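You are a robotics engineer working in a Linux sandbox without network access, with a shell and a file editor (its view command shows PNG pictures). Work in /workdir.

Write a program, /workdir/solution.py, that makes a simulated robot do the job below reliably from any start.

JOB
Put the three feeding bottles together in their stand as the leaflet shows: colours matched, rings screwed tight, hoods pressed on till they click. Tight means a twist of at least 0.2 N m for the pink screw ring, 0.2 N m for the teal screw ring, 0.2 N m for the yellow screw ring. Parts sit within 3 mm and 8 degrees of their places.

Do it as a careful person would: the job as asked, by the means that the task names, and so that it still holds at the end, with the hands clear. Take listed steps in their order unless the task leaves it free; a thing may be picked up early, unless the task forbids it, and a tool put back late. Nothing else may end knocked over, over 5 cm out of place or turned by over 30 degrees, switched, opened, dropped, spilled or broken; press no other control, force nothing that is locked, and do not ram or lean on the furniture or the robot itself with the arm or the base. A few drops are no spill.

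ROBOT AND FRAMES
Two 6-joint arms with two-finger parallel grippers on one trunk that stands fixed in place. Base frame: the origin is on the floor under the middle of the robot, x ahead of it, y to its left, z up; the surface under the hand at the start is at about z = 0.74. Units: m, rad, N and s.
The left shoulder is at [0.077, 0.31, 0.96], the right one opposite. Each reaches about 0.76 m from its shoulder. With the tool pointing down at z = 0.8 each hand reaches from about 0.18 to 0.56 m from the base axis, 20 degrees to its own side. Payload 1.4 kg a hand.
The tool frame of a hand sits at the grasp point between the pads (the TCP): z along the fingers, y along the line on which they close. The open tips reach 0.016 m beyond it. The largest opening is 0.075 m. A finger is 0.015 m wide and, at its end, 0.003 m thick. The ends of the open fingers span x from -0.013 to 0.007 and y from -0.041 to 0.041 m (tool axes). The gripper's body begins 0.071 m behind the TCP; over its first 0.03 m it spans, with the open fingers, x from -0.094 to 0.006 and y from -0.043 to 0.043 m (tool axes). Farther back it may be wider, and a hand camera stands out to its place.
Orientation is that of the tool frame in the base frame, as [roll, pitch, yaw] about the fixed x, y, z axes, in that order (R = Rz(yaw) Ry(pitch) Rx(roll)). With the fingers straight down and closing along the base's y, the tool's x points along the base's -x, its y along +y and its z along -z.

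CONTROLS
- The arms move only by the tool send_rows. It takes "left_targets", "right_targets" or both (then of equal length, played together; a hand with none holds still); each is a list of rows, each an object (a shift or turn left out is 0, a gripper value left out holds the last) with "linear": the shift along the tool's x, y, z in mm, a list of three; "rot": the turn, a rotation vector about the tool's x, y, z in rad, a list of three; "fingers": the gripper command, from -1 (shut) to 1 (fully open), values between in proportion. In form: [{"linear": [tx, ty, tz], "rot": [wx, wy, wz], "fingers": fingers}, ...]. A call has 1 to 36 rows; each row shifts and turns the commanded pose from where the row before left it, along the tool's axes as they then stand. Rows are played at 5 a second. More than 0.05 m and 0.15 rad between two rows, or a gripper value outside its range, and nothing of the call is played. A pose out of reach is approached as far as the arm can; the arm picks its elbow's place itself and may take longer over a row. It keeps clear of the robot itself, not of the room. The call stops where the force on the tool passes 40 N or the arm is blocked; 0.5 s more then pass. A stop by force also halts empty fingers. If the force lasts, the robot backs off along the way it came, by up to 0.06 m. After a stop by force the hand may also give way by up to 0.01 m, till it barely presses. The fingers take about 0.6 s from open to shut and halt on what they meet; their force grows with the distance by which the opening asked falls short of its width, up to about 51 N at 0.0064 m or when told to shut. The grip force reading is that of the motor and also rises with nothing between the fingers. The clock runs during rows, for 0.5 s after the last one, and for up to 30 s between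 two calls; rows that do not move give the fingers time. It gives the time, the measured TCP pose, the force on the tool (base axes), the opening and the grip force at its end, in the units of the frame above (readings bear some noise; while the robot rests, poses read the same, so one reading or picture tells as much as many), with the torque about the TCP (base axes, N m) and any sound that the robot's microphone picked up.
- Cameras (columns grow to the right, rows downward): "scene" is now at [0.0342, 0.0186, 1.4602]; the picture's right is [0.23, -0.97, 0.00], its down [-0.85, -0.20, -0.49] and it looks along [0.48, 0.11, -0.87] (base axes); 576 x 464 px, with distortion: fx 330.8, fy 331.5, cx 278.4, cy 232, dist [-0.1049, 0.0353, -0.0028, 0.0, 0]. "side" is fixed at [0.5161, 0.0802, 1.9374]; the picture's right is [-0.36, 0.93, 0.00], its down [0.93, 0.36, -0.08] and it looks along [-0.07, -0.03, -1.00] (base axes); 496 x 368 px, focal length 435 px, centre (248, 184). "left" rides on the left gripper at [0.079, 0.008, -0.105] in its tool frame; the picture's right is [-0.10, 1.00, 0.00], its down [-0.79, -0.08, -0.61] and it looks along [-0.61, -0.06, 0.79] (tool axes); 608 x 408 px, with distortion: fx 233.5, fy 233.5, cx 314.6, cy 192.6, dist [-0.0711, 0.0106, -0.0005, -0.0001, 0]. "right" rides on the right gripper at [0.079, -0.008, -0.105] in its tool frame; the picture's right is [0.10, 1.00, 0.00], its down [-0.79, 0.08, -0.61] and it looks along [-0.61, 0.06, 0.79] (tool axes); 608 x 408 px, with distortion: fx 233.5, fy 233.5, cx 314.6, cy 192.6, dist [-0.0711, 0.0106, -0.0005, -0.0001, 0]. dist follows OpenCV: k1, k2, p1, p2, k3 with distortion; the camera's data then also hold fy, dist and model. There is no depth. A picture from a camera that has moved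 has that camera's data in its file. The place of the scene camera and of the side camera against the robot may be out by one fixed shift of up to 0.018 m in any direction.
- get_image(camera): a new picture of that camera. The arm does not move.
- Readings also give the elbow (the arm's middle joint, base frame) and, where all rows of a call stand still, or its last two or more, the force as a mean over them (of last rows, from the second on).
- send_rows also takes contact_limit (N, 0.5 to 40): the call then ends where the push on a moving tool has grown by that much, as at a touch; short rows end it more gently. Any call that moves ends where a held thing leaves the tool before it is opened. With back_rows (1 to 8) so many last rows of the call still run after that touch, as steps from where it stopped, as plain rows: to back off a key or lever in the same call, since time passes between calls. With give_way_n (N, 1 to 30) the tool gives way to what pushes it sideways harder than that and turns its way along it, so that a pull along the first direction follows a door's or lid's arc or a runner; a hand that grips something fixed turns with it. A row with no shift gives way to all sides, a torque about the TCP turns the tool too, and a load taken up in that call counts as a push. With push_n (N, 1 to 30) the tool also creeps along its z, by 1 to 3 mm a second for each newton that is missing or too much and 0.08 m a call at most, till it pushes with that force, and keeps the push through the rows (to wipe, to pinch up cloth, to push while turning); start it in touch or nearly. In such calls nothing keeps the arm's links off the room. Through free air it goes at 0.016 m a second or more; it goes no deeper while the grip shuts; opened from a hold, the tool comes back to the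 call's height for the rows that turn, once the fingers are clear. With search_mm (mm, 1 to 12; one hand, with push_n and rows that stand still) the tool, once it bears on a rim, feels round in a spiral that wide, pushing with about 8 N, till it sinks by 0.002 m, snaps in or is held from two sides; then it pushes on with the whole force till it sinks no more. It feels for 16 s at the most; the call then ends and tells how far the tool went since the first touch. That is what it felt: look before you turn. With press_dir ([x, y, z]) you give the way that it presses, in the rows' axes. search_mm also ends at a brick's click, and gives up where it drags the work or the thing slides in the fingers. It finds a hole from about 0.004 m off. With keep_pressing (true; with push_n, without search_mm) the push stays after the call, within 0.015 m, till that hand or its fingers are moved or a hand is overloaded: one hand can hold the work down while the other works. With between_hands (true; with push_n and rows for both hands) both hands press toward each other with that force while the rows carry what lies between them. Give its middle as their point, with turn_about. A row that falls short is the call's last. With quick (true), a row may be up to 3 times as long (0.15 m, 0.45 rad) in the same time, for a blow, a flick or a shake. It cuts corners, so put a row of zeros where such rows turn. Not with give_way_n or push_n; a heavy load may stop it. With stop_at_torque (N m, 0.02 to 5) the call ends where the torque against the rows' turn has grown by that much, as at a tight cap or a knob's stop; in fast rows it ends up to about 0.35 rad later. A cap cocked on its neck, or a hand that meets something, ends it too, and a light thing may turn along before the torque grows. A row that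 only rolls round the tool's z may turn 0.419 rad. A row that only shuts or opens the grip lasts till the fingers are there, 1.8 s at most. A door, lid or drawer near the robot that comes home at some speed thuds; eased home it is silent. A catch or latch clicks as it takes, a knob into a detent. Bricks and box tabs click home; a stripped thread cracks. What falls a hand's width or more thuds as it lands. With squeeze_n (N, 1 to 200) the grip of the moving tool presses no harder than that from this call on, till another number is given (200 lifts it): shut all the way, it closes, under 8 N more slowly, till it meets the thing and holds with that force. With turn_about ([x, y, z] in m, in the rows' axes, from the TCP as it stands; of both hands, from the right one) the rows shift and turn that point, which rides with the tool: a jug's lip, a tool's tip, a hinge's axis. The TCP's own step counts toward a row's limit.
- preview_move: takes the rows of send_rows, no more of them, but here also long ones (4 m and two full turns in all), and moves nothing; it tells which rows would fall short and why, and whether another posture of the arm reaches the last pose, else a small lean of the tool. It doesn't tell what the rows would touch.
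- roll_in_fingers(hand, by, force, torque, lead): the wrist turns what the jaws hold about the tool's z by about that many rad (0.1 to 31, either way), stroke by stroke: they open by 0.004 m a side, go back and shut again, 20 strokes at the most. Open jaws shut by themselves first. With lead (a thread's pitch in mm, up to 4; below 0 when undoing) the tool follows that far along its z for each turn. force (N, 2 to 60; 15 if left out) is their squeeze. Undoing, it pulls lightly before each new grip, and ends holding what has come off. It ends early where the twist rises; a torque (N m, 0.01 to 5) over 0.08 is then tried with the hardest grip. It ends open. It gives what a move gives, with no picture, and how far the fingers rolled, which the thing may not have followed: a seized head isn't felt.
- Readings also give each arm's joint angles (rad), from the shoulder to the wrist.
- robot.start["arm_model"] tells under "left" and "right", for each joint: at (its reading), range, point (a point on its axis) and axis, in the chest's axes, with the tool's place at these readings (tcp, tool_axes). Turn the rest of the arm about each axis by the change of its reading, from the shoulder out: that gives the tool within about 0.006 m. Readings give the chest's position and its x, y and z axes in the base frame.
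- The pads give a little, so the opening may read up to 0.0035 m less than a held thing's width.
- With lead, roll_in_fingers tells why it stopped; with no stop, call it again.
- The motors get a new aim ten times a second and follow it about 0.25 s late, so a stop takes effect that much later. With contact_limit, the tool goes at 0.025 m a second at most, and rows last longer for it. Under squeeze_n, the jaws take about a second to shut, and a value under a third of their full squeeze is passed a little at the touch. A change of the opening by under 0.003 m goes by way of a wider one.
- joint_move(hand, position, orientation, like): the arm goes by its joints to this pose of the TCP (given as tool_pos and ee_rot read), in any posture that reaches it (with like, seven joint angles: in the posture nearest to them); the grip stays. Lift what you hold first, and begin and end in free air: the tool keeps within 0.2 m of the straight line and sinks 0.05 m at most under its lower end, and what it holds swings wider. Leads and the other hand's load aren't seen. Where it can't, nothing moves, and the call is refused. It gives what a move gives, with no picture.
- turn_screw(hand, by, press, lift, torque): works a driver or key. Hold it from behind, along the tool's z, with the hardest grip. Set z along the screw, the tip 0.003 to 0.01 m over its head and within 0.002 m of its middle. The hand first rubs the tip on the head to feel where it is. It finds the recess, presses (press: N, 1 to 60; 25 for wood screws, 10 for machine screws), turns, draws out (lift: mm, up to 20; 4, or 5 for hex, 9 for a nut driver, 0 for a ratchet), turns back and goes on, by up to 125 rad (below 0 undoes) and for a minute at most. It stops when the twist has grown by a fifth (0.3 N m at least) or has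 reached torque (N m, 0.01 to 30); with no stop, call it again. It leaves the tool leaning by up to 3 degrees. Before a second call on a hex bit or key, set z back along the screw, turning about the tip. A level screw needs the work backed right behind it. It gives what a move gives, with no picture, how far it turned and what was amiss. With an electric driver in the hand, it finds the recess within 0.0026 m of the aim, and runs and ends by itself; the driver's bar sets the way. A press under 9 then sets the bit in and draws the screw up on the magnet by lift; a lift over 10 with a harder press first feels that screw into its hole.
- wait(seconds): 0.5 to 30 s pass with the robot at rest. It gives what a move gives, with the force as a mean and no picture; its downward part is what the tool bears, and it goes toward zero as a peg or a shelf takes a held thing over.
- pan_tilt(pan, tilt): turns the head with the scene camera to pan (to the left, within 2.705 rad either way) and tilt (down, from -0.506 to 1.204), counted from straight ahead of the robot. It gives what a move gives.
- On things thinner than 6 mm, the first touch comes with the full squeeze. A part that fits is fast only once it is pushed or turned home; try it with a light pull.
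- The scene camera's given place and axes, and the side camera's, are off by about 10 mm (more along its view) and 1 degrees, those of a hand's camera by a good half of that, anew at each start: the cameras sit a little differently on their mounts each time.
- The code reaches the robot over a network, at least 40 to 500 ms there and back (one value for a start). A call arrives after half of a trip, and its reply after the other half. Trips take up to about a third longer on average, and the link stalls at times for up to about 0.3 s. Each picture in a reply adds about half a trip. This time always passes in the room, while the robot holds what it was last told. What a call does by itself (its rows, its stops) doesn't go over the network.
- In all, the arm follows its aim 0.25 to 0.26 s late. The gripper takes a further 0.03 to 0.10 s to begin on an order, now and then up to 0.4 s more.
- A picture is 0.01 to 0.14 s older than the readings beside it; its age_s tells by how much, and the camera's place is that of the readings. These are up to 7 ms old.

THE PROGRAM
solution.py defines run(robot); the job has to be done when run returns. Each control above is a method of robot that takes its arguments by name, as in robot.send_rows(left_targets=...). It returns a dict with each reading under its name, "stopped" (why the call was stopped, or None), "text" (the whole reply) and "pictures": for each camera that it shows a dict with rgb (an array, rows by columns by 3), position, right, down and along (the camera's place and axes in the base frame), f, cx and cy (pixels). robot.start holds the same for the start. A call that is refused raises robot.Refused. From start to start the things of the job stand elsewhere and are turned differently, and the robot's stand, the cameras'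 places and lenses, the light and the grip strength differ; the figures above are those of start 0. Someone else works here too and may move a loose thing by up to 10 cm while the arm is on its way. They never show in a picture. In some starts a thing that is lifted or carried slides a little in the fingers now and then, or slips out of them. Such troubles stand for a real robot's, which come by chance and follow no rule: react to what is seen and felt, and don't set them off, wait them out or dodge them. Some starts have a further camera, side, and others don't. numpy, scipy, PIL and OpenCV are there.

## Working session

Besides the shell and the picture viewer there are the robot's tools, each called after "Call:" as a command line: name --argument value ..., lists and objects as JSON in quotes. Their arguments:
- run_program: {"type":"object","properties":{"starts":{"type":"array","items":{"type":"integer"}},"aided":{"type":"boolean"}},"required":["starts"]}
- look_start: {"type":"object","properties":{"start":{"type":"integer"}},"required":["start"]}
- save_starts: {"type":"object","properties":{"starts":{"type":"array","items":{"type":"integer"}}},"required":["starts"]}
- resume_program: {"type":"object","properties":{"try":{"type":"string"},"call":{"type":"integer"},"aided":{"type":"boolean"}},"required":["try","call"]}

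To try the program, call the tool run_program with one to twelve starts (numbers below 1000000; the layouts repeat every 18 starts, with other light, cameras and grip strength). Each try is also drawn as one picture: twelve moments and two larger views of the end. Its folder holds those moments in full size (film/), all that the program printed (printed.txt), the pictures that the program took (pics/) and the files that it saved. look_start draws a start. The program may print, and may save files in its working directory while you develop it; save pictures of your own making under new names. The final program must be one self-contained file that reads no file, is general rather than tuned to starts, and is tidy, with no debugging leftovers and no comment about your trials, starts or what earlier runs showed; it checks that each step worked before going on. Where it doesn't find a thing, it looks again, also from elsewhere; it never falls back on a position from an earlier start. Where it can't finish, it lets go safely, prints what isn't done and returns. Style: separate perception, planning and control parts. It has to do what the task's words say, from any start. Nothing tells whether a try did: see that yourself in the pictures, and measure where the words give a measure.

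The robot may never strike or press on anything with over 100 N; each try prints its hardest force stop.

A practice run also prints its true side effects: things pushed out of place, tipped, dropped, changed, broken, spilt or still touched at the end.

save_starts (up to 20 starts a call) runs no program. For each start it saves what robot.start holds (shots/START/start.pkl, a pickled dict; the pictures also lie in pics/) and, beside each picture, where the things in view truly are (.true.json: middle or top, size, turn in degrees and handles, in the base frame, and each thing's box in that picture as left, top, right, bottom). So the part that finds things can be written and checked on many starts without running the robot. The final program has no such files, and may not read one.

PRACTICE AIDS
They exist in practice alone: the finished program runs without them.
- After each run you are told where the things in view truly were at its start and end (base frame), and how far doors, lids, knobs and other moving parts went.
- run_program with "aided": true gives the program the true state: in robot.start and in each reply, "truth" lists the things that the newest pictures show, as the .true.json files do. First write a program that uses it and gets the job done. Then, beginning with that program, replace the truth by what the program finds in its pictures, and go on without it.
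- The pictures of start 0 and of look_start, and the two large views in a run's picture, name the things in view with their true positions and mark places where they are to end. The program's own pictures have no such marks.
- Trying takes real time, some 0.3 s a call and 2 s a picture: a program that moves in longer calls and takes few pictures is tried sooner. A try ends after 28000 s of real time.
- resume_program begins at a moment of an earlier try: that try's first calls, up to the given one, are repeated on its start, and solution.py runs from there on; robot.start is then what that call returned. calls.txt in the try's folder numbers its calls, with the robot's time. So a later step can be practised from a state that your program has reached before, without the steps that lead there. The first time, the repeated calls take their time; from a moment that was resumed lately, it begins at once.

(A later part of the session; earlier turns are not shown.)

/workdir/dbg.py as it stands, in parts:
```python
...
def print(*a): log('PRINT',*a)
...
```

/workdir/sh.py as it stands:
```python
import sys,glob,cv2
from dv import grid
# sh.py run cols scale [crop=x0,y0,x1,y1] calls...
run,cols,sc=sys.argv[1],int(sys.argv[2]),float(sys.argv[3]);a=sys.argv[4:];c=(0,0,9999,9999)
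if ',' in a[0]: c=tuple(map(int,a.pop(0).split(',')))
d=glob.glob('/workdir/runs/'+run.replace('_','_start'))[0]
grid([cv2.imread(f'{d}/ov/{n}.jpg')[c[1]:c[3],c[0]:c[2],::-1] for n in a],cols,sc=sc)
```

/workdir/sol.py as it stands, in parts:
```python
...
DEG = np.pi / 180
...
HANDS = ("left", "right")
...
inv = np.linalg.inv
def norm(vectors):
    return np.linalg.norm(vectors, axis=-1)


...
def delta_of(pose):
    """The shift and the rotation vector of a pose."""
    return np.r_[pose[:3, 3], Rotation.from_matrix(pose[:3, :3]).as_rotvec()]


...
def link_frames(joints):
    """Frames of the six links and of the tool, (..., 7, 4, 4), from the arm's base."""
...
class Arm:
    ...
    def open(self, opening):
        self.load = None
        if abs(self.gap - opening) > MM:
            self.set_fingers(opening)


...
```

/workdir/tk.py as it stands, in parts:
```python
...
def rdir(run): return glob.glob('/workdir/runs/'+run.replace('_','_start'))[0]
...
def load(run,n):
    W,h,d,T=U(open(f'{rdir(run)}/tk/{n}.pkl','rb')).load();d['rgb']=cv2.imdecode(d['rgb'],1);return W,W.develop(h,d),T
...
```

View /workdir/v/a.png

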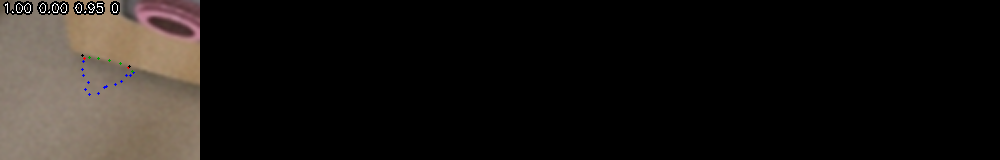

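```bash
cd /workdir && cat > mv.py <<'EOF'
from tk import *
def moves(run):
    f=open(rdir(run)+'/moves.pkl','rb');L=[]
    while True:
        try: L.append(pickle.load(f))
        except EOFError: return L
I=lambda v:(np.asarray(v)*1000).round().astype(int)
if __name__=='__main__':
    import sys
    for n,h,st,r0,c0,leads,C,r1,F in moves(sys.argv[1]):
        if int(sys.argv[2])<=n<=int(sys.argv[3]): print(n,h[0],[s for s in st if s in('settle','travel','glide','grip','open','push')][0],'q',(r1/DEG).round().astype(int),'mv',I(r1-r0).clip(-99,99),'lag',I(C[-1]-r1),*(['L',I(leads[0]),I(leads[1])] if len(sys.argv)>4 else []))
EOF
python3 mv.py 035_11 176 212 1 | sed -E 's/ +/ /g; s/\[ /[/g'; python3 sh.py 035_11 3 0.66 185 195 197 199 203 205
```

```text
176 l glide q [-11 17 33 13 44 -69] mv [-52 -99 99 -99 99 14] lag [11 77 -29 70 -95 -20] L [-8 -12 -77 -2 -23 -6] [12 66 -1 68 11 11]
177 l open q [-11 17 34 11 45 -69] mv [-5 -3 21 -43 19 5] lag [7 30 -60 76 -25 -2] L [-8 -12 -77 -2 -23 -6] [12 66 -1 68 11 11]
178 l glide q [-11 9 33 16 45 -68] mv [7 -99 -19 82 4 18] lag [16 35 -83 96 -29 0] L [-8 -12 -77 -2 -23 -6] [12 66 -1 68 11 11]
179 l travel q [-17 9 27 20 39 -70] mv [-99 -8 -99 83 -99 -44] lag [11 44 -86 88 -37 -3] L [-8 -12 -77 -2 -23 -6] [12 66 -1 68 11 11]
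181 l travel q [-66 70 -45 67 17 34] mv [-99 99 -99 99 -99 99] lag [12 24 -59 66 -65 15] L [-8 -12 -77 -2 -23 -6] [12 66 -1 68 11 11]
183 l open q [-66 71 -44 66 20 34] mv [-5 12 7 -24 48 -4] lag [7 15 -45 57 -54 7] L [-8 -12 -77 -2 -23 -6] [12 66 -1 68 11 11]
184 l travel q [-61 63 -43 69 8 38] mv [92 -99 17 51 -99 75] lag [21 17 -110 102 -67 21] L [-8 -12 -77 -2 -23 -6] [12 66 -1 68 11 11]
186 l settle q [-60 69 -44 63 8 39] mv [5 95 -8 -92 1 8] lag [15 34 -87 74 -71 18] L [-8 -12 -77 -2 -23 -6] [12 66 -1 68 11 11]
187 l settle q [-60 66 -43 66 7 39] mv [1 -56 13 52 -8 7] lag [16 10 -103 93 -66 14] L [-8 -12 -80 1 -26 -6] [13 63 -1 68 11 14]
188 l settle q [-60 70 -45 63 7 39] mv [3 75 -37 -63 5 2] lag [16 42 -64 54 -74 15] L [-8 -9 -83 1 -29 -6] [14 63 -1 72 11 14]
189 l settle q [-60 68 -41 65 7 39] mv [3 -36 80 38 -12 2] lag [14 4 -61 86 -65 7] L [-8 -9 -80 5 -32 -6] [15 60 -1 72 11 14]
190 l settle q [-60 70 -44 67 7 39] mv [-6 34 -59 43 -2 -5] lag [4 41 -81 47 -66 0] L [-8 -6 -80 5 -36 -6] [15 60 -4 75 11 14]
191 l grip q [-61 70 -43 66 9 39] mv [-5 -1 10 -16 35 -4] lag [9 26 -52 54 -49 8] L [-8 -6 -80 5 -39 -6] [15 57 -4 72 11 14]
192 l glide q [-62 66 -42 69 11 38] mv [-23 -73 17 46 36 -21] lag [10 6 -98 88 -53 9] L [-8 -6 -80 5 -39 -6] [15 57 -4 72 11 14]
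194 l travel q [-20 -12 63 -34 27 -12] mv [99 -99 99 -99 99 -99] lag [24 3 -66 119 -22 -36] L [-8 -6 -80 5 -39 -6] [15 57 -4 72 11 14]
196 l travel q [-36 -4 62 -47 15 -12] mv [-99 99 -23 -99 -99 1] lag [19 -2 -73 113 -39 -42] L [-8 -6 -80 5 -39 -6] [15 57 -4 72 11 14]
198 l travel q [4 -12 54 -17 -23 0] mv [99 -99 -99 99 -99 99] lag [7 37 -88 98 -10 -2] L [-8 -6 -80 5 -39 -6] [15 57 -4 72 11 14]
200 l travel q [39 -42 8 54 -10 -1] mv [99 -99 -99 99 99 -12] lag [-146 122 -130 53 144 -23] L [-8 -6 -80 5 -39 -6] [15 57 -4 72 11 14]
202 l travel q [-4 -22 72 -31 22 -12] mv [-99 99 99 -99 99 -99] lag [7 21 -60 104 -12 -16] L [-8 -6 -80 5 -39 -6] [15 57 -4 72 11 14]
204 l travel q [10 -4 66 -45 -21 -1] mv [99 99 -99 -99 -99 99] lag [0 4 -50 110 0 4] L [-8 -6 -80 5 -39 -6] [15 57 -4 72 11 14]
206 l settle q [9 13 70 -66 -19 -2] mv [-22 99 65 -99 47 -9] lag [-5 -29 -29 123 5 -8] L [-8 -6 -80 5 -39 -6] [15 57 -4 72 11 14]
207 l settle q [9 9 67 -62 -21 -2] mv [12 -66 -49 56 -36 -4] lag [6 -27 -57 135 -10 -4] L [-7 -6 -80 8 -39 -6] [15 53 -7 72 9 14]
208 l settle q [9 9 70 -63 -19 -1] mv [-4 7 51 -8 32 14] lag [-5 -38 -34 146 7 3] L [-7 -9 -77 8 -36 -5] [11 53 -7 75 9 14]
209 l settle q [9 9 67 -62 -21 -2] mv [-2 -11 -48 12 -33 -11] lag [-6 -30 -56 138 -4 -6] L [-6 -12 -77 8 -36 -5] [11 53 -10 78 8 11]
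210 l glide q [9 18 70 -74 -19 -2] mv [-1 99 43 -99 32 3] lag [-3 -33 -19 169 8 -1] L [-6 -15 -74 8 -36 -6] [11 53 -10 81 8 11]
211 l open q [9 21 70 -79 -20 -2] mv [4 47 -4 -76 -14 0] lag [-2 -28 -38 121 0 3] L [-6 -15 -74 8 -36 -6] [11 53 -10 81 8 11]
212 l glide q [10 11 67 -70 -22 -1] mv [18 -99 -38 99 -41 1] lag [0 -31 -51 137 0 9] L [-6 -15 -74 8 -36 -6] [11 53 -10 81 8 11]
```

View /workdir/v/a.png

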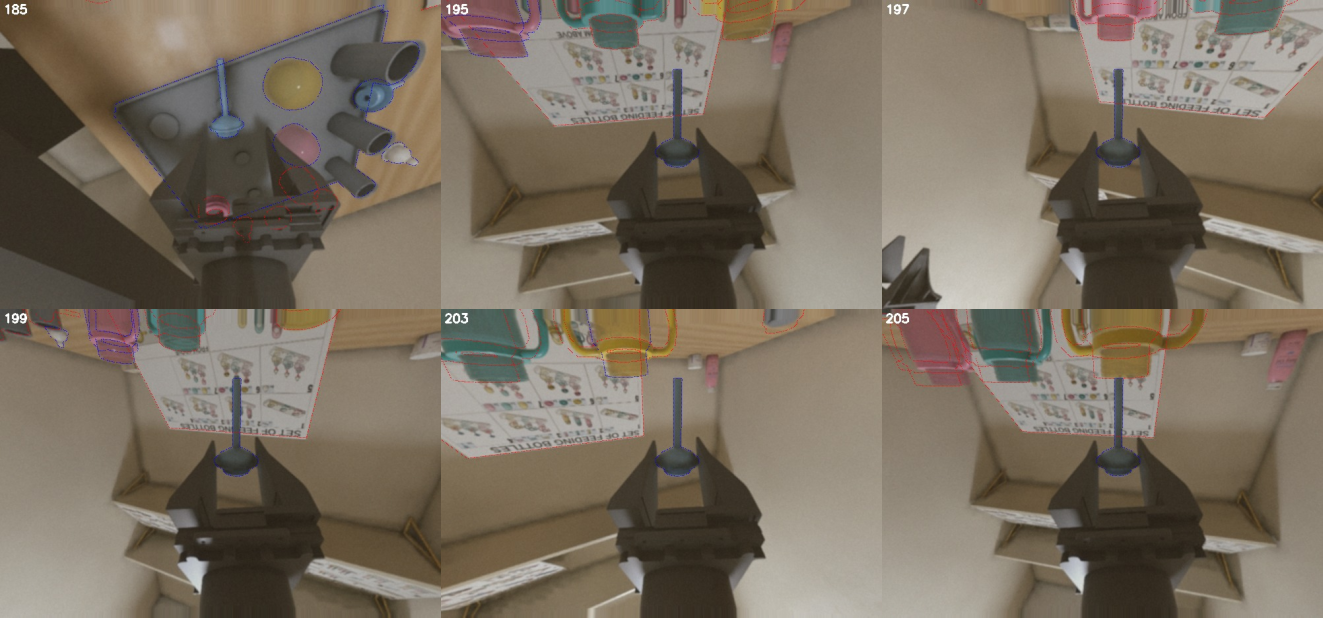

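```bash
cd /workdir && cat > t35.py <<'EOF'
from mv import *
import sys
for run in sys.argv[1:]:
    for hand in HANDS:
        L=[(n,I(delta_of(inv(link_frames(r1)[-1])@link_frames(C[-1])[-1])),I(C[-1]-r1)) for n,h,st,r0,c0,leads,C,r1,F in moves(run) if h==hand and 'travel' in st]
        print(run,hand[0],*['%d:%d'%(n,abs(l).max()) for n,d,l in L[::max(1,len(L)//22)]])
EOF
python3 t35.py 035_11 035_14 035_5 035_2; python3 mv.py 035_11 1 47 | grep ' l ' | sed -E 's/ +/ /g; s/\[ /[/g'; grep '   !' runs/035_start*/log.txt | grep -v heard | cut -c1-220 | head -20
```

```text
035_11 l 2:11 38:8 46:12 66:9 84:5 99:15 119:11 134:104 156:114 179:88 196:113 204:110 219:134 234:8 267:10 275:17 323:8 331:11 339:13 360:10 423:12 431:7 439:18 456:23 479:14
035_11 r 4:10 25:13 237:12 245:15 256:16 264:11 293:20 308:18 316:9 343:13 351:17 378:19 397:54 412:15 420:13 491:33 503:16 520:10 528:16 543:15 558:12 579:13 602:17 645:20 692:39 719:41
035_14 l 2:13 38:23 46:27 66:17 87:18 103:11 125:5 140:11 162:16 182:22 207:31 222:17 242:9 259:16 331:29 347:35 362:31 376:15 518:18 542:26 590:17 616:70 692:18 717:23
035_14 r 4:10 21:11 25:14 29:16 270:13 281:16 285:12 289:13 300:19 305:15 317:17 327:11 388:13 398:14 410:27 431:10 452:12 475:28 488:9 497:11 512:41 629:18 633:21 642:10 651:27 668:21 680:34 689:15
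035_5 l 2:11 34:11 38:19 42:14 46:13 57:13 65:11 76:17 87:14 91:14 101:14 109:14 120:10 131:38 135:75 147:44 158:81 170:37 174:79 178:32 190:47 194:45
035_5 r 4:10 19:13 21:23 23:17 25:21 27:11 29:12 31:9 197:13 200:9 210:11 212:16 220:17
035_2 l 2:12 32:10 34:12 36:13 38:12 40:16 42:12 44:10 46:10 54:20 56:13 65:18 67:11 69:12 76:18 78:16 87:10 89:22 91:7 101:17 103:13 111:15 113:9 115:10 123:6 125:14 134:85 136:71 138:77 148:165 150:178 158:158 160:166 168:263 170:120 172:231 174:146 176:296 178:267 186:90 193:151 195:162
035_2 r 4:15 19:12 21:14 23:11 25:11 27:10 29:12 31:13
2 l travel q [29 -35 6 51 0 0] mv [85 -99 69 -99 -16 -99] lag [4 -4 4 -11 -4 -7]
7 l open q [29 -35 6 51 0 0] mv [-4 0 2 0 5 -1] lag [4 2 -8 2 -5 -3]
9 l open q [29 -35 6 51 0 0] mv [-2 1 -1 0 0 0] lag [2 2 -6 2 0 -4]
11 l open q [29 -35 6 51 0 0] mv [1 0 -1 0 -1 0] lag [-1 2 -6 2 1 -5]
32 l travel q [3 -10 27 69 -11 12] mv [-99 99 99 99 -99 99] lag [0 10 7 9 -9 8]
34 l travel q [-20 11 9 54 8 8] mv [-99 99 -99 -99 99 -68] lag [-6 8 -11 -9 9 -5]
36 l travel q [-4 17 -1 58 20 -29] mv [99 99 -99 64 99 -99] lag [3 9 -9 4 8 -10]
38 l travel q [29 17 4 46 25 -37] mv [99 -7 94 -99 76 -99] lag [5 -6 6 -8 7 -4]
40 l travel q [52 -10 27 42 0 -42] mv [99 -99 99 -78 -99 -81] lag [5 -12 12 -9 -6 -5]
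42 l travel q [42 15 0 78 -7 -23] mv [-99 99 -99 99 -99 99] lag [-5 10 -9 4 -9 7]
44 l travel q [-20 10 28 51 -3 7] mv [-99 -96 99 -99 63 99] lag [-3 6 11 -10 4 4]
46 l travel q [-18 8 30 55 -2 9] mv [30 -38 34 72 16 25] lag [8 -12 9 7 4 9]
runs/035_start11/log.txt:233 t459 c100    ! {'stopped in row 4 (left hand)': 'the held thing left the tool; the commanded pose is now the measured one'}
runs/035_start11/log.txt:250 t495 c105    ! {'left hand out of reach, approached as far as the arm can': 'row 15 (row 15: joint 4 at its end (1 is at the shoulder); short by 0.003 m and 0.035 rad)'}
runs/035_start11/log.txt:477 t952 c191    ! {'left hand out of reach, approached as far as the arm can': 'row 2 (row 2: joint 4 at its end (1 is at the shoulder); short by 0.016 m and 0.035 rad)'}
runs/035_start11/log.txt:673 t1334 c235    ! {'stopped in row 10 (right hand)': 'the arm was blocked; the commanded pose is now the measured one'}
runs/035_start11/log.txt:686 t1357 c237    ! {'stopped in row 9 (right hand)': 'the arm was blocked; the commanded pose is now the measured one'}
runs/035_start14/log.txt:457 t950 c136    ! {'stopped in row 8 (right hand)': 'the torque grew by the amount asked; the commanded pose is now the measured one'}
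```

```bash
cd /workdir; cat > t36.py <<'EOF'
from mv import *
for run,a,b in (('035_11',119,134),('035_2',125,136)):
  for n,h,st,r0,c0,leads,C,r1,F in moves(run):
    if a<=n<=b:
        P=link_frames(np.vstack([c0,C]))[:,-1];D=np.array([delta_of(m) for m in inv(P[:-1])@P[1:]])
        print(n,st[-4:-1],len(C),'q',(r1/DEG).round().astype(int),'lag',I(C[-1]-r1),'step',I([norm(D[:,:3]).max(),norm(D[:,3:]).max()]),'tool',I(delta_of(inv(link_frames(r1)[-1])@P[-1])))
EOF
python3 t36.py | sed -E "s/ +/ /g; s/\[ /[/g; s/'//g"
```

```text
119 [go, travel, follow] 20 q [-7 42 -30 71 3 -81] lag [-7 11 -8 4 10 -5] step [35 68] tool [2 0 3 -8 -8 3]
121 [go, travel, follow] 5 q [-9 39 -19 72 -3 -82] lag [-6 -12 2 2 -6 -8] step [20 58] tool [4 0 -5 9 5 -2]
123 [<lambda>, glide, follow] 7 q [-7 52 -39 87 -6 -80] lag [9 139 -219 155 -22 14] step [12 49] tool [-2 -3 4 -68 37 -4]
124 [<lambda>, glide, follow] 2 q [-7 52 -38 87 -6 -80] lag [8 139 -233 159 -20 15] step [1 35] tool [-2 -5 0 -58 33 -1]
125 [<lambda>, glide, follow] 2 q [-7 52 -38 87 -7 -79] lag [7 143 -232 161 -18 14] step [3 29] tool [-1 -4 3 -67 33 -1]
126 [<lambda>, glide, follow] 2 q [-7 52 -38 87 -7 -79] lag [7 145 -232 161 -21 17] step [3 31] tool [-1 -4 3 -67 36 1]
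127 [<lambda>, glide, follow] 27 q [-9 38 -8 59 -1 -82] lag [4 81 -70 61 -15 6] step [17 43] tool [1 2 15 -69 25 0]
128 [let_go, open, set_fingers] 3 q [-9 35 -4 54 -1 -82] lag [2 48 -92 83 -9 2] step [17 74] tool [0 -4 -3 -38 14 0]
129 [<lambda>, glide, follow] 5 q [-9 28 -2 55 -1 -82] lag [7 59 -118 101 -13 10] step [17 66] tool [-2 -7 -6 -40 18 2]
130 [go, travel, follow] 5 q [-11 23 1 59 9 -84] lag [6 60 -113 100 -13 3] step [11 69] tool [-2 -6 -5 -45 18 4]
132 [go, travel, follow] 25 q [41 49 -25 52 -20 54] lag [-13 80 -101 92 31 -1] step [42 82] tool [6 -4 12 42 65 -12]
134 [go, travel, follow] 4 q [42 49 -20 50 -19 56] lag [-8 69 -92 104 41 2] step [15 49] tool [10 -4 7 44 78 -15]
125 [go, travel, follow] 8 q [-25 39 -19 71 6 62] lag [0 14 3 0 7 2] step [32 75] tool [1 -1 6 11 14 4]
127 [<lambda>, glide, follow] 7 q [-23 52 -38 87 2 64] lag [11 120 -198 143 -24 19] step [5 36] tool [-1 3 2 70 4 10]
128 [<lambda>, glide, follow] 2 q [-23 52 -38 87 2 64] lag [10 117 -194 137 -23 18] step [1 33] tool [-1 4 2 65 3 9]
129 [<lambda>, glide, follow] 2 q [-23 52 -38 87 2 65] lag [11 114 -199 141 -23 18] step [1 28] tool [-1 4 0 61 1 8]
130 [<lambda>, glide, follow] 2 q [-23 52 -38 88 1 65] lag [10 118 -204 141 -20 16] step [2 24] tool [-1 4 0 60 3 7]
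131 [<lambda>, glide, follow] 26 q [-26 38 -8 58 7 61] lag [5 76 -71 68 -16 4] step [16 40] tool [-1 -3 13 71 21 9]
132 [let_go, open, set_fingers] 3 q [-26 36 -4 54 8 61] lag [4 33 -86 86 -12 3] step [15 73] tool [-1 3 -7 35 6 4]
133 [<lambda>, glide, follow] 6 q [-27 31 -2 56 8 61] lag [6 40 -109 92 -16 -1] step [12 60] tool [-3 8 -9 29 -2 -3]
134 [go, travel, follow] 5 q [-25 24 4 53 0 62] lag [14 37 -85 82 -25 9] step [12 54] tool [-1 4 -6 40 -5 -5]
136 [go, travel, follow] 32 q [46 47 -20 55 -2 -47] lag [-15 36 -60 71 38 -12] step [34 131] tool [3 2 2 -59 4 3]
```

```bash
cd /workdir && cat src/a_base.py src/d_control.py
```

```text
"""Put three feeding bottles together in their stand, in the order of the leaflet.

Models      geometry, arm kinematics and the shapes of the robot and of the things
Perception  colour classes, outline fitting, and one Kalman filter over things, arms and cameras
Planning    a height map for collisions; grasps, views, relay spots and paths
Control     arm motion with friction compensation, pressing and gripping
Job         the steps of the leaflet, each one checked before the next

Lengths are in metres unless given with MM; poses are 4 x 4 matrices in the base frame.
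"""
from collections import Counter, namedtuple
from copy import copy
from dataclasses import dataclass
from functools import cached_property, lru_cache
from itertools import permutations, product

import cv2
import numpy as np
from scipy import ndimage
from scipy.spatial.transform import Rotation

# ======================================================================================
# Models: geometry
# ======================================================================================

MM = 0.001
DEG = np.pi / 180
X, Y, Z = np.eye(3)
TABLE = 0.74
HANDS = ("left", "right")
COLOURS = ("pink", "teal", "yellow")
STEPS = ("bottle", "collar", "straw", "teat", "ring", "hood")

inv = np.linalg.inv


def norm(vectors):
    return np.linalg.norm(vectors, axis=-1)


def shift(vectors):
    """Pose(s) that only translate."""
    vectors = np.asarray(vectors, float)
    out = np.zeros(vectors.shape[:-1] + (4, 4)) + np.eye(4)
    out[..., :3, 3] = vectors
    return out


def spin(axis, angles):
    """Pose(s) that only turn about a unit axis."""
    angles = np.asarray(angles, float)[..., None, None]
    x, y, z = axis
    cross = np.array([[0, -z, y, 0], [z, 0, -x, 0], [-y, x, 0, 0], [0, 0, 0, 0]])
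    return np.eye(4) + np.sin(angles) * cross + (1 - np.cos(angles)) * (cross @ cross)


def small_move(delta):
    """The pose made of a shift and a rotation vector."""
    out = shift(delta[:3])
    out[:3, :3] = cv2.Rodrigues(np.array(delta[3:], float))[0]
    return out


def delta_of(pose):
    """The shift and the rotation vector of a pose."""
    return np.r_[pose[:3, 3], Rotation.from_matrix(pose[:3, :3]).as_rotvec()]


def about(point, motion):
    """The motion(s) carried out about a point instead of the origin."""
    return shift(point) @ motion @ shift(-point)


def carry(poses, points):
    """Points (n, 3) taken through one pose or through many."""
    return points @ np.swapaxes(poses[..., :3, :3], -1, -2) + poses[..., None, :3, 3]


def adjoint(pose):
    """Takes a small move in the pose's own axes to the same move in the base frame."""
    out = np.zeros((6, 6))
    out[:3, :3] = out[3:, 3:] = pose[:3, :3]
    out[:3, 3:] = np.cross(pose[:3, 3], pose[:3, :3].T).T
    return out


def tilt_of(pose):
    return np.arccos(np.clip(pose[..., 2, 2], -1, 1))


def yaw_of(pose):
    return np.arctan2(pose[..., 1, 0], pose[..., 0, 0])


def wrap(angle, period=2 * np.pi):
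    return (angle + period / 2) % period - period / 2


def ramp(value, low, high):
    return np.clip((value - low) / (high - low), 0, 1)


def resample(values, at, wanted):
    return np.stack([np.interp(wanted, at, column) for column in values.T], 1)


def combine(*choices):
    """All products that take one pose from each choice."""
    out = np.eye(4)[None]
    for choice in choices:
        out = (out[:, None] @ np.reshape(choice, (1, -1, 4, 4))).reshape(-1, 4, 4)
    return out


DOWN = spin(Y, np.pi)

# ======================================================================================
# Models: arm kinematics
# ======================================================================================

ARM_BASE = {"left": np.array([0.06, 0.3, 0.96]), "right": np.array([0.06, -0.3, 0.96])}
LINKS = shift([[0, 0, 0], [0.02, 0, 0], [0, 0, 0.264], [0.245, 0, 0.06], [0.074, 0, 0], [0, 0, 0]])
JOINT_AXES = np.array([Z, Y, Y, Y, Z, X])
TOOL_LINK = shift([0.1663, 0, -0.044]) @ spin(Y, np.pi / 2)
JOINT_LOW = np.array([-2.5, -1.536, -1.536, -1.536, -1.536, -2.059])
JOINT_HIGH = np.array([2.5, 2.059, 1.483, 1.536, 1.536, 2.059])
STRAIGHT_ELBOW = -np.arctan2(0.245, 0.06)
COMPLIANCE = np.array([0.0135, 0.0135, 0.0135, 0.1085, 0.1085, 0.1085])
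LINK_MASSES = np.array([0, 1.4, 1.0, 0.45, 0.4, 0.6])
MASS_CENTRES = np.array([[0, 0, 0], [0, 0, 0.132], [0.1225, 0, 0.03], [0.037, 0, 0], [0.02, 0, 0], [0.08, 0, -0.005]])


def link_frames(joints):
    """Frames of the six links and of the tool, (..., 7, 4, 4), from the arm's base."""
    frames, pose = [], np.eye(4)
    for i in range(6):
        pose = pose @ LINKS[i] @ spin(JOINT_AXES[i], joints[..., i])
        frames.append(pose)
    return np.stack(frames + [pose @ TOOL_LINK], axis=-3)


def solve_joints(tools):
    """Elbow-up joint angles for tool pose(s) given from the arm's base; NaN where too far."""
    hand = tools @ inv(TOOL_LINK)
    wrist = hand[..., :3, 3]
    swing = np.arctan2(wrist[..., 1], wrist[..., 0])
    axes = spin(Z, -swing) @ hand
    pitch = np.arctan2(-axes[..., 2, 0], axes[..., 0, 0])
    out = np.hypot(wrist[..., 0], wrist[..., 1]) - 0.02 - 0.074 * np.cos(pitch)
    up = wrist[..., 2] + 0.074 * np.sin(pitch)
    upper, fore, span = 0.264, np.hypot(0.245, 0.06), np.hypot(out, up)
    with np.errstate(invalid="ignore"):
        shoulder = np.arctan2(out, up) - np.arccos((upper**2 + span**2 - fore**2) / (2 * upper * span))
        elbow = np.pi - np.arccos((upper**2 + fore**2 - span**2) / (2 * upper * fore)) + STRAIGHT_ELBOW
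    return np.stack([swing, shoulder, elbow, pitch - shoulder - elbow, np.arcsin(np.clip(axes[..., 1, 0], -1, 1)),
                     np.arctan2(-axes[..., 1, 2], axes[..., 1, 1])], axis=-1)


def joint_lines(frames):
    """A point on each joint's axis, and the axes."""
    return frames[..., :6, :3, 3], (frames[..., :6, :3, :3] @ JOINT_AXES[..., None])[..., 0]


def yielding(joints, point, force):
    """How far the joints' commands have to lead for the tool to push with a force at a point (from the arm's base)."""
    origins, axes = joint_lines(link_frames(joints))
    return COMPLIANCE * (np.cross(axes, point[..., None, :] - origins) * force[..., None, :]).sum(-1)


def gravity_torques(joints):
    frames = link_frames(joints)
    origins, axes = joint_lines(frames)
    centres = origins + (frames[:6, :3, :3] @ MASS_CENTRES[..., None])[..., 0]
    borne = np.triu(np.tile(LINK_MASSES, (6, 1)))
    moments = borne @ centres - borne.sum(1)[:, None] * origins
    return 9.81 * (moments[:, 0] * axes[:, 1] - moments[:, 1] * axes[:, 0])


# ======================================================================================
# Models: shapes, as lists of convex pieces (the builders take millimetres)
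# ======================================================================================

# colour None is the thing's own; a flat piece lies under all else; only sharp pieces give outlines
Piece = namedtuple("Piece", "points colour flat sharp", defaults=(None, False, True))


class Shape:
    def __init__(self, pieces, centre=0.0):
        self.pieces = [piece._replace(points=(piece.points - centre * Z) * MM) for piece in pieces]
        self.points = np.concatenate([piece.points for piece in self.pieces])
        self.starts = np.cumsum([0] + [len(piece.points) for piece in self.pieces])
        self.radius = norm(self.points).max()


def revolve(profile, angles):
    return np.array([(r * np.cos(a), r * np.sin(a), z) for r, z in profile for a in angles])


def solid(profile, at=(0, 0), **looks):
    return Piece(revolve(profile, np.arange(32) * np.pi / 16) + (*at, 0), **looks)


def hoop(profile):
    return [Piece(revolve(profile, (2 * i + np.arange(3)) * np.pi / 16)) for i in range(16)]


def block(xs, ys, zs, **looks):
    return Piece(np.array(list(product(xs, ys, zs)), float), **looks)


def rod(path, radius):
    """A round rod along a path of (x, z) points."""
    ball = radius * revolve([(np.cos(a), np.sin(a)) for a in np.arange(-2, 3) * 0.6], np.arange(10) * np.pi / 5)
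    return [Piece(np.r_[ball + (a[0], 0, a[1]), ball + (b[0], 0, b[1])]) for a, b in zip(path, path[1:])]


def slab(length, width, heights, corner, **looks):
    core = [(x, y, 0) for x in np.linspace(-1, 1, 13) for y in np.linspace(-1, 1, 5) if max(abs(x), abs(y)) == 1]
    core = np.array(core) * (length / 2 - corner, width / 2 - corner, 0)
    post = revolve([(corner, z) for z in heights], np.arange(12) * np.pi / 6)
    return Piece((core[:, None] + post).reshape(-1, 3), flat=True, **looks)


def tray(length, width, fixtures):
    """A rimmed tray with round fixtures, each given as x, y, radius and height."""
    x, y = length / 2, width / 2
    rims = [block((s * x, s * (x - 4)), (7 - y, y - 7), (0, 11.5), flat=True) for s in (-1, 1)]
    rims += [block((7 - x, x - 7), (s * y, s * (y - 4)), (0, 11.5), flat=True) for s in (-1, 1)]
    return [slab(length, width, (0, 4), 10)] + rims + [solid([(r, 4), (r, h)], at, sharp=False) for *at, r, h in fixtures]


WELLS = {"pink": (-125, 5), "teal": (0, 5), "yellow": (125, 5)}
LEAFLET_LEAN = spin(Y, 30 * DEG)
HANDLE = [(29, 51.7), (42.1, 51.5), (50, 43.3), (51.9, 27.5), (47.8, 13), (43.4, 5.2)]
SHAPES = {
    "bottle": Shape([solid([(26.4, 0.5), (27.6, 2.5), (27.4, 95.5), (24.6, 99.5), (21, 103)]),
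                     solid([(21.3, 103), (21.3, 123.4)])], 62),
    "collar": Shape(hoop([(22.2, 48.1), (28.1, 48.1), (28.1, 54.8), (22.2, 54.8)])
                    + rod(HANDLE, 4) + rod([(-x, z) for x, z in HANDLE], 4), 28),
    "straw": Shape([solid([(3.4, z), (3.4, z + 20)]) for z in (0.7, 20, 40)]
                   + [solid([(7.2, 60), (15.8, 65), (18, 70)]), solid([(20.7, 70), (20.7, 72)]),
                      solid([(14, 72), (12.5, 81.7)])], 41),
    "teat": Shape([solid([(21.3, 0.4), (21.3, 2.5)]), solid([(17.3, 2.5), (17.8, 12), (14.8, 19), (7, 26)]),
                   solid([(6.5, 26), (5.9, 34.5), (4.6, 38.4), (3.5, 39.5)])], 20),
    "ring": Shape(hoop([(23, 0.3), (28.3, 0.3), (28.3, 13.5), (24.7, 19.8), (17.6, 19.8), (17.6, 17.6)]), 10),
    "hood": Shape([solid([(27.1, 0), (27.2, 10), (26.1, 28.6)]),
                   solid([(26.1, 28.6), (20.8, 42.4), (12.8, 49.8), (0, 52)])], 26),
    "stand": Shape([slab(370.3, 85, [27.7], 12), slab(370, 85, (0, 27), 12, sharp=False)]
                   + [solid([(23, 17)], at, colour=colour, sharp=False) for colour, at in WELLS.items()]
                   + [solid([(7.2, 28)], (at[0] + side, -28.9), colour=colour)
                      for colour, at in WELLS.items() for side in (-36, 36)]),
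    "tube tray": Shape(tray(319, 265, [(x, y, r, h) for y in (-88, 0, 88) for x, r, h in
                                       ((120, 17.3, 67), (41, 19, 9.5), (-38, 9, 9.5), (-117.5, 16, 9.5))])),
    "post tray": Shape(tray(299, 234, [(x, y, r, h) for x in (-92, 0, 92) for y, r, h in
                                       ((46.6, 25.5, 54), (46.6, 20, 64), (-70.4, 31, 12))])),
    "leaflet": Shape([Piece(carry(LEAFLET_LEAN, block((0, 1), (-211, 211), (z, z + 10)).points)) for z in range(0, 300, 10)]),
}

# cross-sections of a finger: z, x of its back, x of its front, thickness
FINGER = [(16, -4.1, 5.9, 2.5), (12, -9.3, 5.9, 3.6), (-7.3, -23.2, 6.1, 6.5), (-24, -32.8, 6.3, 12.5),
          (-38, -43.1, 6.4, 18.6), (-46, -62, 6.5, 22), (-54, -94, 6.5, 23), (-62, -94, 6.5, 23)]
CAMERA_AT = np.array([79.0, 0, -105])


def finger_pieces(gap, sections):
    def section(side, z, back, front, thickness):
        return [(x, side * (gap / 2 + y), z) for x in (back, front) for y in (0, thickness)]
    return [Piece(np.array(section(side, *a) + section(side, *b)))
            for side in (-1, 1) for a, b in zip(sections, sections[1:])]


@lru_cache(None)
def gripper_shape(gap):
    """What a hand's camera sees of its gripper at an opening in millimetres."""
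    body = finger_pieces(gap, FINGER[4:]) + [block((-20, 6), (-46, 46), (-68, -52)), block((-94, 6), (-46, 46), (-84, -68)),
                                             block((-74, -14), (-30, 30), (-135, -84))]
    return Shape(finger_pieces(gap + 0.5, FINGER[:5]) + [piece._replace(sharp=False) for piece in body])


# how a thing may rest on a level surface: tilt about its x axis, spread of that tilt (degrees) and of its height (mm)
UPRIGHT = (0, 0.4, 0.4)
RESTS = {
    "bottle": [UPRIGHT, (90, 3, 3)],
    "collar": [(0, 4, 4), (58, 9, 4), (180, 5, 3)],
    "straw": [(78, 5, 3), (180, 3, 2)],
    "teat": [UPRIGHT, (114, 8, 3)],
    "ring": [UPRIGHT, (180, 2, 1)],
    "hood": [UPRIGHT, (95, 8, 3), (170, 10, 3)],
}
# height of each part's centre over the centre of its bottle, once in place
SEATS = {"collar": 17.3 * MM, "straw": 33 * MM, "teat": 84 * MM, "ring": 59 * MM, "hood": 90 * MM}
BOTTLE_IN_WELL = 68 * MM
RING_ON_THREAD = 65 * MM
HOOD_ON_RING = 95 * MM
THREAD_PITCH = 4 * MM
THREAD_TURN = 535 * DEG
TIGHT = 0.28


def usual_rests(kind):
    return RESTS.get(kind, [UPRIGHT])[:2 if kind == "collar" else 1]



# ======================================================================================
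# Control
# ======================================================================================

class Link:
    """The robot's controls; every reading is passed on to the world."""

    def __init__(self, robot, world):
        self.robot, self.world, self.readings = robot, world, robot.start
        world.follow(robot.start)

    def call(self, control, **arguments):
        try:
            reply = getattr(self.robot, control)(**arguments)
        except self.robot.Refused as refusal:
            raise Trouble(f"{control} was refused: {refusal}") from None
        if "left_tool_pos" in reply:
            self.readings = reply
            self.world.follow(reply)
        return reply

    def picture(self, camera):
        return self.world.develop(camera, self.call("get_image", camera=camera)["pictures"][camera])


class Arm:
    """One arm. Poses and joints are the true ones; the command leads them by what friction holds back."""

    ROWS_PER_CALL = 36
    WIDEST = 0.075

    def __init__(self, link, hand):
        self.link, self.hand, self.tool = link, hand, link.world.tools[hand]
        self.command = self.tool.reading
        self.leads = np.array([[-4, -9, -15, -5, -8, -12], [4, 14, 2, 9, 8, 3]]) * 1e-3
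        self.load = self.site = None
        self.heard = ""

    @property
    def gap(self):
        return self.link.readings[self.hand + "_finger_gap"]

    @property
    def force(self):
        return np.array(self.link.readings[self.hand + "_force"])

    def synchronise(self):
        """Set the robot's commanded pose to the measured one, so that it is known."""
        self.command, readings = self.tool.reading, self.link.readings
        self.link.call("joint_move", hand=self.hand, position=readings[self.hand + "_tool_pos"],
                       orientation=readings[self.hand + "_ee_rot"])

    def send(self, commands, fingers=None, **options):
        """Play joint commands as rows; gives why the robot stopped, or None."""
        steps = [self.command]
        for command in commands:
            move = delta_of(inv(link_frames(steps[-1])[-1]) @ link_frames(command)[-1])
            steps += list(np.linspace(steps[-1], command, 2 + int(max(norm(move[:3]) / 0.044, norm(move[3:]) / 0.138)))[1:])
        poses = link_frames(np.array(steps))[:, -1]
        moves = [delta_of(move) for move in inv(poses[:-1]) @ poses[1:]]
        rows = [{"linear": (move[:3] / MM).round(4).tolist(), "rot": move[3:].round(7).tolist()} for move in moves]
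        if fingers is not None:
            rows[-2]["fingers"] = fingers
        for first in range(0, len(rows), self.ROWS_PER_CALL):
            batch = rows[first:first + self.ROWS_PER_CALL]
            reply = self.link.call("send_rows", **{self.hand + "_targets": batch}, **options)
            self.command = self.tool.reading if reply["stopped"] else steps[first + len(batch)]
            self.heard += str(reply.get("heard", ""))
            self._check_load()
            if reply["stopped"]:
                return reply["stopped"]
            if any("out of reach" in key for key in reply):
                self.synchronise()
                raise Trouble(f"the {self.hand} arm fell short")
        return None

    def _check_load(self):
        if self.load is not None and self.gap < 0.3 * self.site.width * MM:
            part, self.load = self.load, None
            part.lose()
            raise Trouble(f"the {part} slipped out of the fingers")

    def _commands(self, path):
        """Commands for a path of true joints, the readings that it should give, and each joint's last direction."""
        side, last, commands = np.zeros(6), self.tool.joints, []
        for joints in path:
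            side, last = np.clip(side + (joints - last) / 0.0015, -1, 1), joints
            reading = self.tool.reading_for(joints, np.where(abs(joints - self.tool.joints) > 0.004, side, self.tool.side))
            commands.append(reading + self.leads.mean(0) + side * np.ptp(self.leads, axis=0) / 2)
        return np.array(commands), reading, side

    def follow(self, path, learn=True):
        """Go along true joints; in free air, learn from the miss how far each joint has to be led."""
        if not np.isfinite(path).all():
            raise Trouble(f"out of the {self.hand} arm's reach")
        commands, reading, side = self._commands(path)
        stopped = self.send(commands)
        if stopped:
            raise Trouble(stopped)
        if learn:
            self.leads += 0.4 * np.clip(reading - self.tool.reading, -0.008, 0.008) * (side == [[-1], [1]])

    def travel(self, path):
        """Follow a long path at full speed, easing in and out."""
        poses = link_frames(path)[:, -1]
        moves = np.array([delta_of(move) for move in inv(poses[:-1]) @ poses[1:]])
        effort = np.max([norm(moves[:, :3]) / 0.035, norm(moves[:, 3:]) / 0.125, abs(np.diff(path, axis=0)).max(1) / 0.125], 0)
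        way = np.r_[0, np.cumsum(effort)]
        rows = np.arange(int(way[-1]) + 4)
        speeds = np.minimum(1, np.minimum((rows + 1) / 2.5, (rows[::-1] + 0.5) / 4))
        self.follow(resample(path, way, way[-1] * np.cumsum(speeds) / speeds.sum()), learn=False)

    def glide(self, *poses, speed=4 * MM, learn=True):
        """Go slowly in straight lines through poses."""
        line, last = [], self.tool.pose
        for pose in poses:
            move = delta_of(inv(last) @ pose)
            count = 1 + int(max(norm(move[:3]), 0.1 * norm(move[3:])) / speed)
            line += [last @ small_move(move * (i + 1) / count) for i in range(count)]
            last = pose
        self.follow(self.tool.solve(np.array(line)), learn)

    def settle(self, pose, point=np.zeros(3), tries=4):
        """Go to a pose in free air, and again until a point of the tool is closely there."""
        for _ in range(tries):
            self.glide(pose)
            miss = (carry(self.tool.pose, point) - carry(pose, point))[0]
            if norm(miss[:2]) < 0.9 * MM and abs(miss[2]) < 1.5 * MM:
                break

    def push(self, poses, forces, point, **options):
        """Go through poses while pushing with forces at a point; gives why the robot stopped, or None."""
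        path = self.tool.solve(np.array(poses))
        if not np.isfinite(path).all():
            raise Trouble(f"out of the {self.hand} arm's reach")
        sides = np.clip(np.diff(path, axis=0, prepend=path[:1]) / 0.002, -1, 1)
        readings = np.array([self.tool.reading_for(joints) for joints in path])
        lead = yielding(path, carry(inv(self.tool.parent.pose), point), np.array(forces))
        return self.send(readings + lead + self.leads.mean(0) + sides * np.ptp(self.leads, axis=0) / 2, **options)

    def set_fingers(self, opening, **options):
        """Move the fingers, with the command in the middle of the friction so that the arm stays put."""
        self.send([self.tool.reading + self.leads.mean(0)] * 3, fingers=2 * min(opening / self.WIDEST, 1) - 1, **options)

    def grip(self, squeeze):
        self.set_fingers(0, squeeze_n=squeeze)

    def open(self, opening):
        self.load = None
        if abs(self.gap - opening) > MM:
            self.set_fingers(opening)
```

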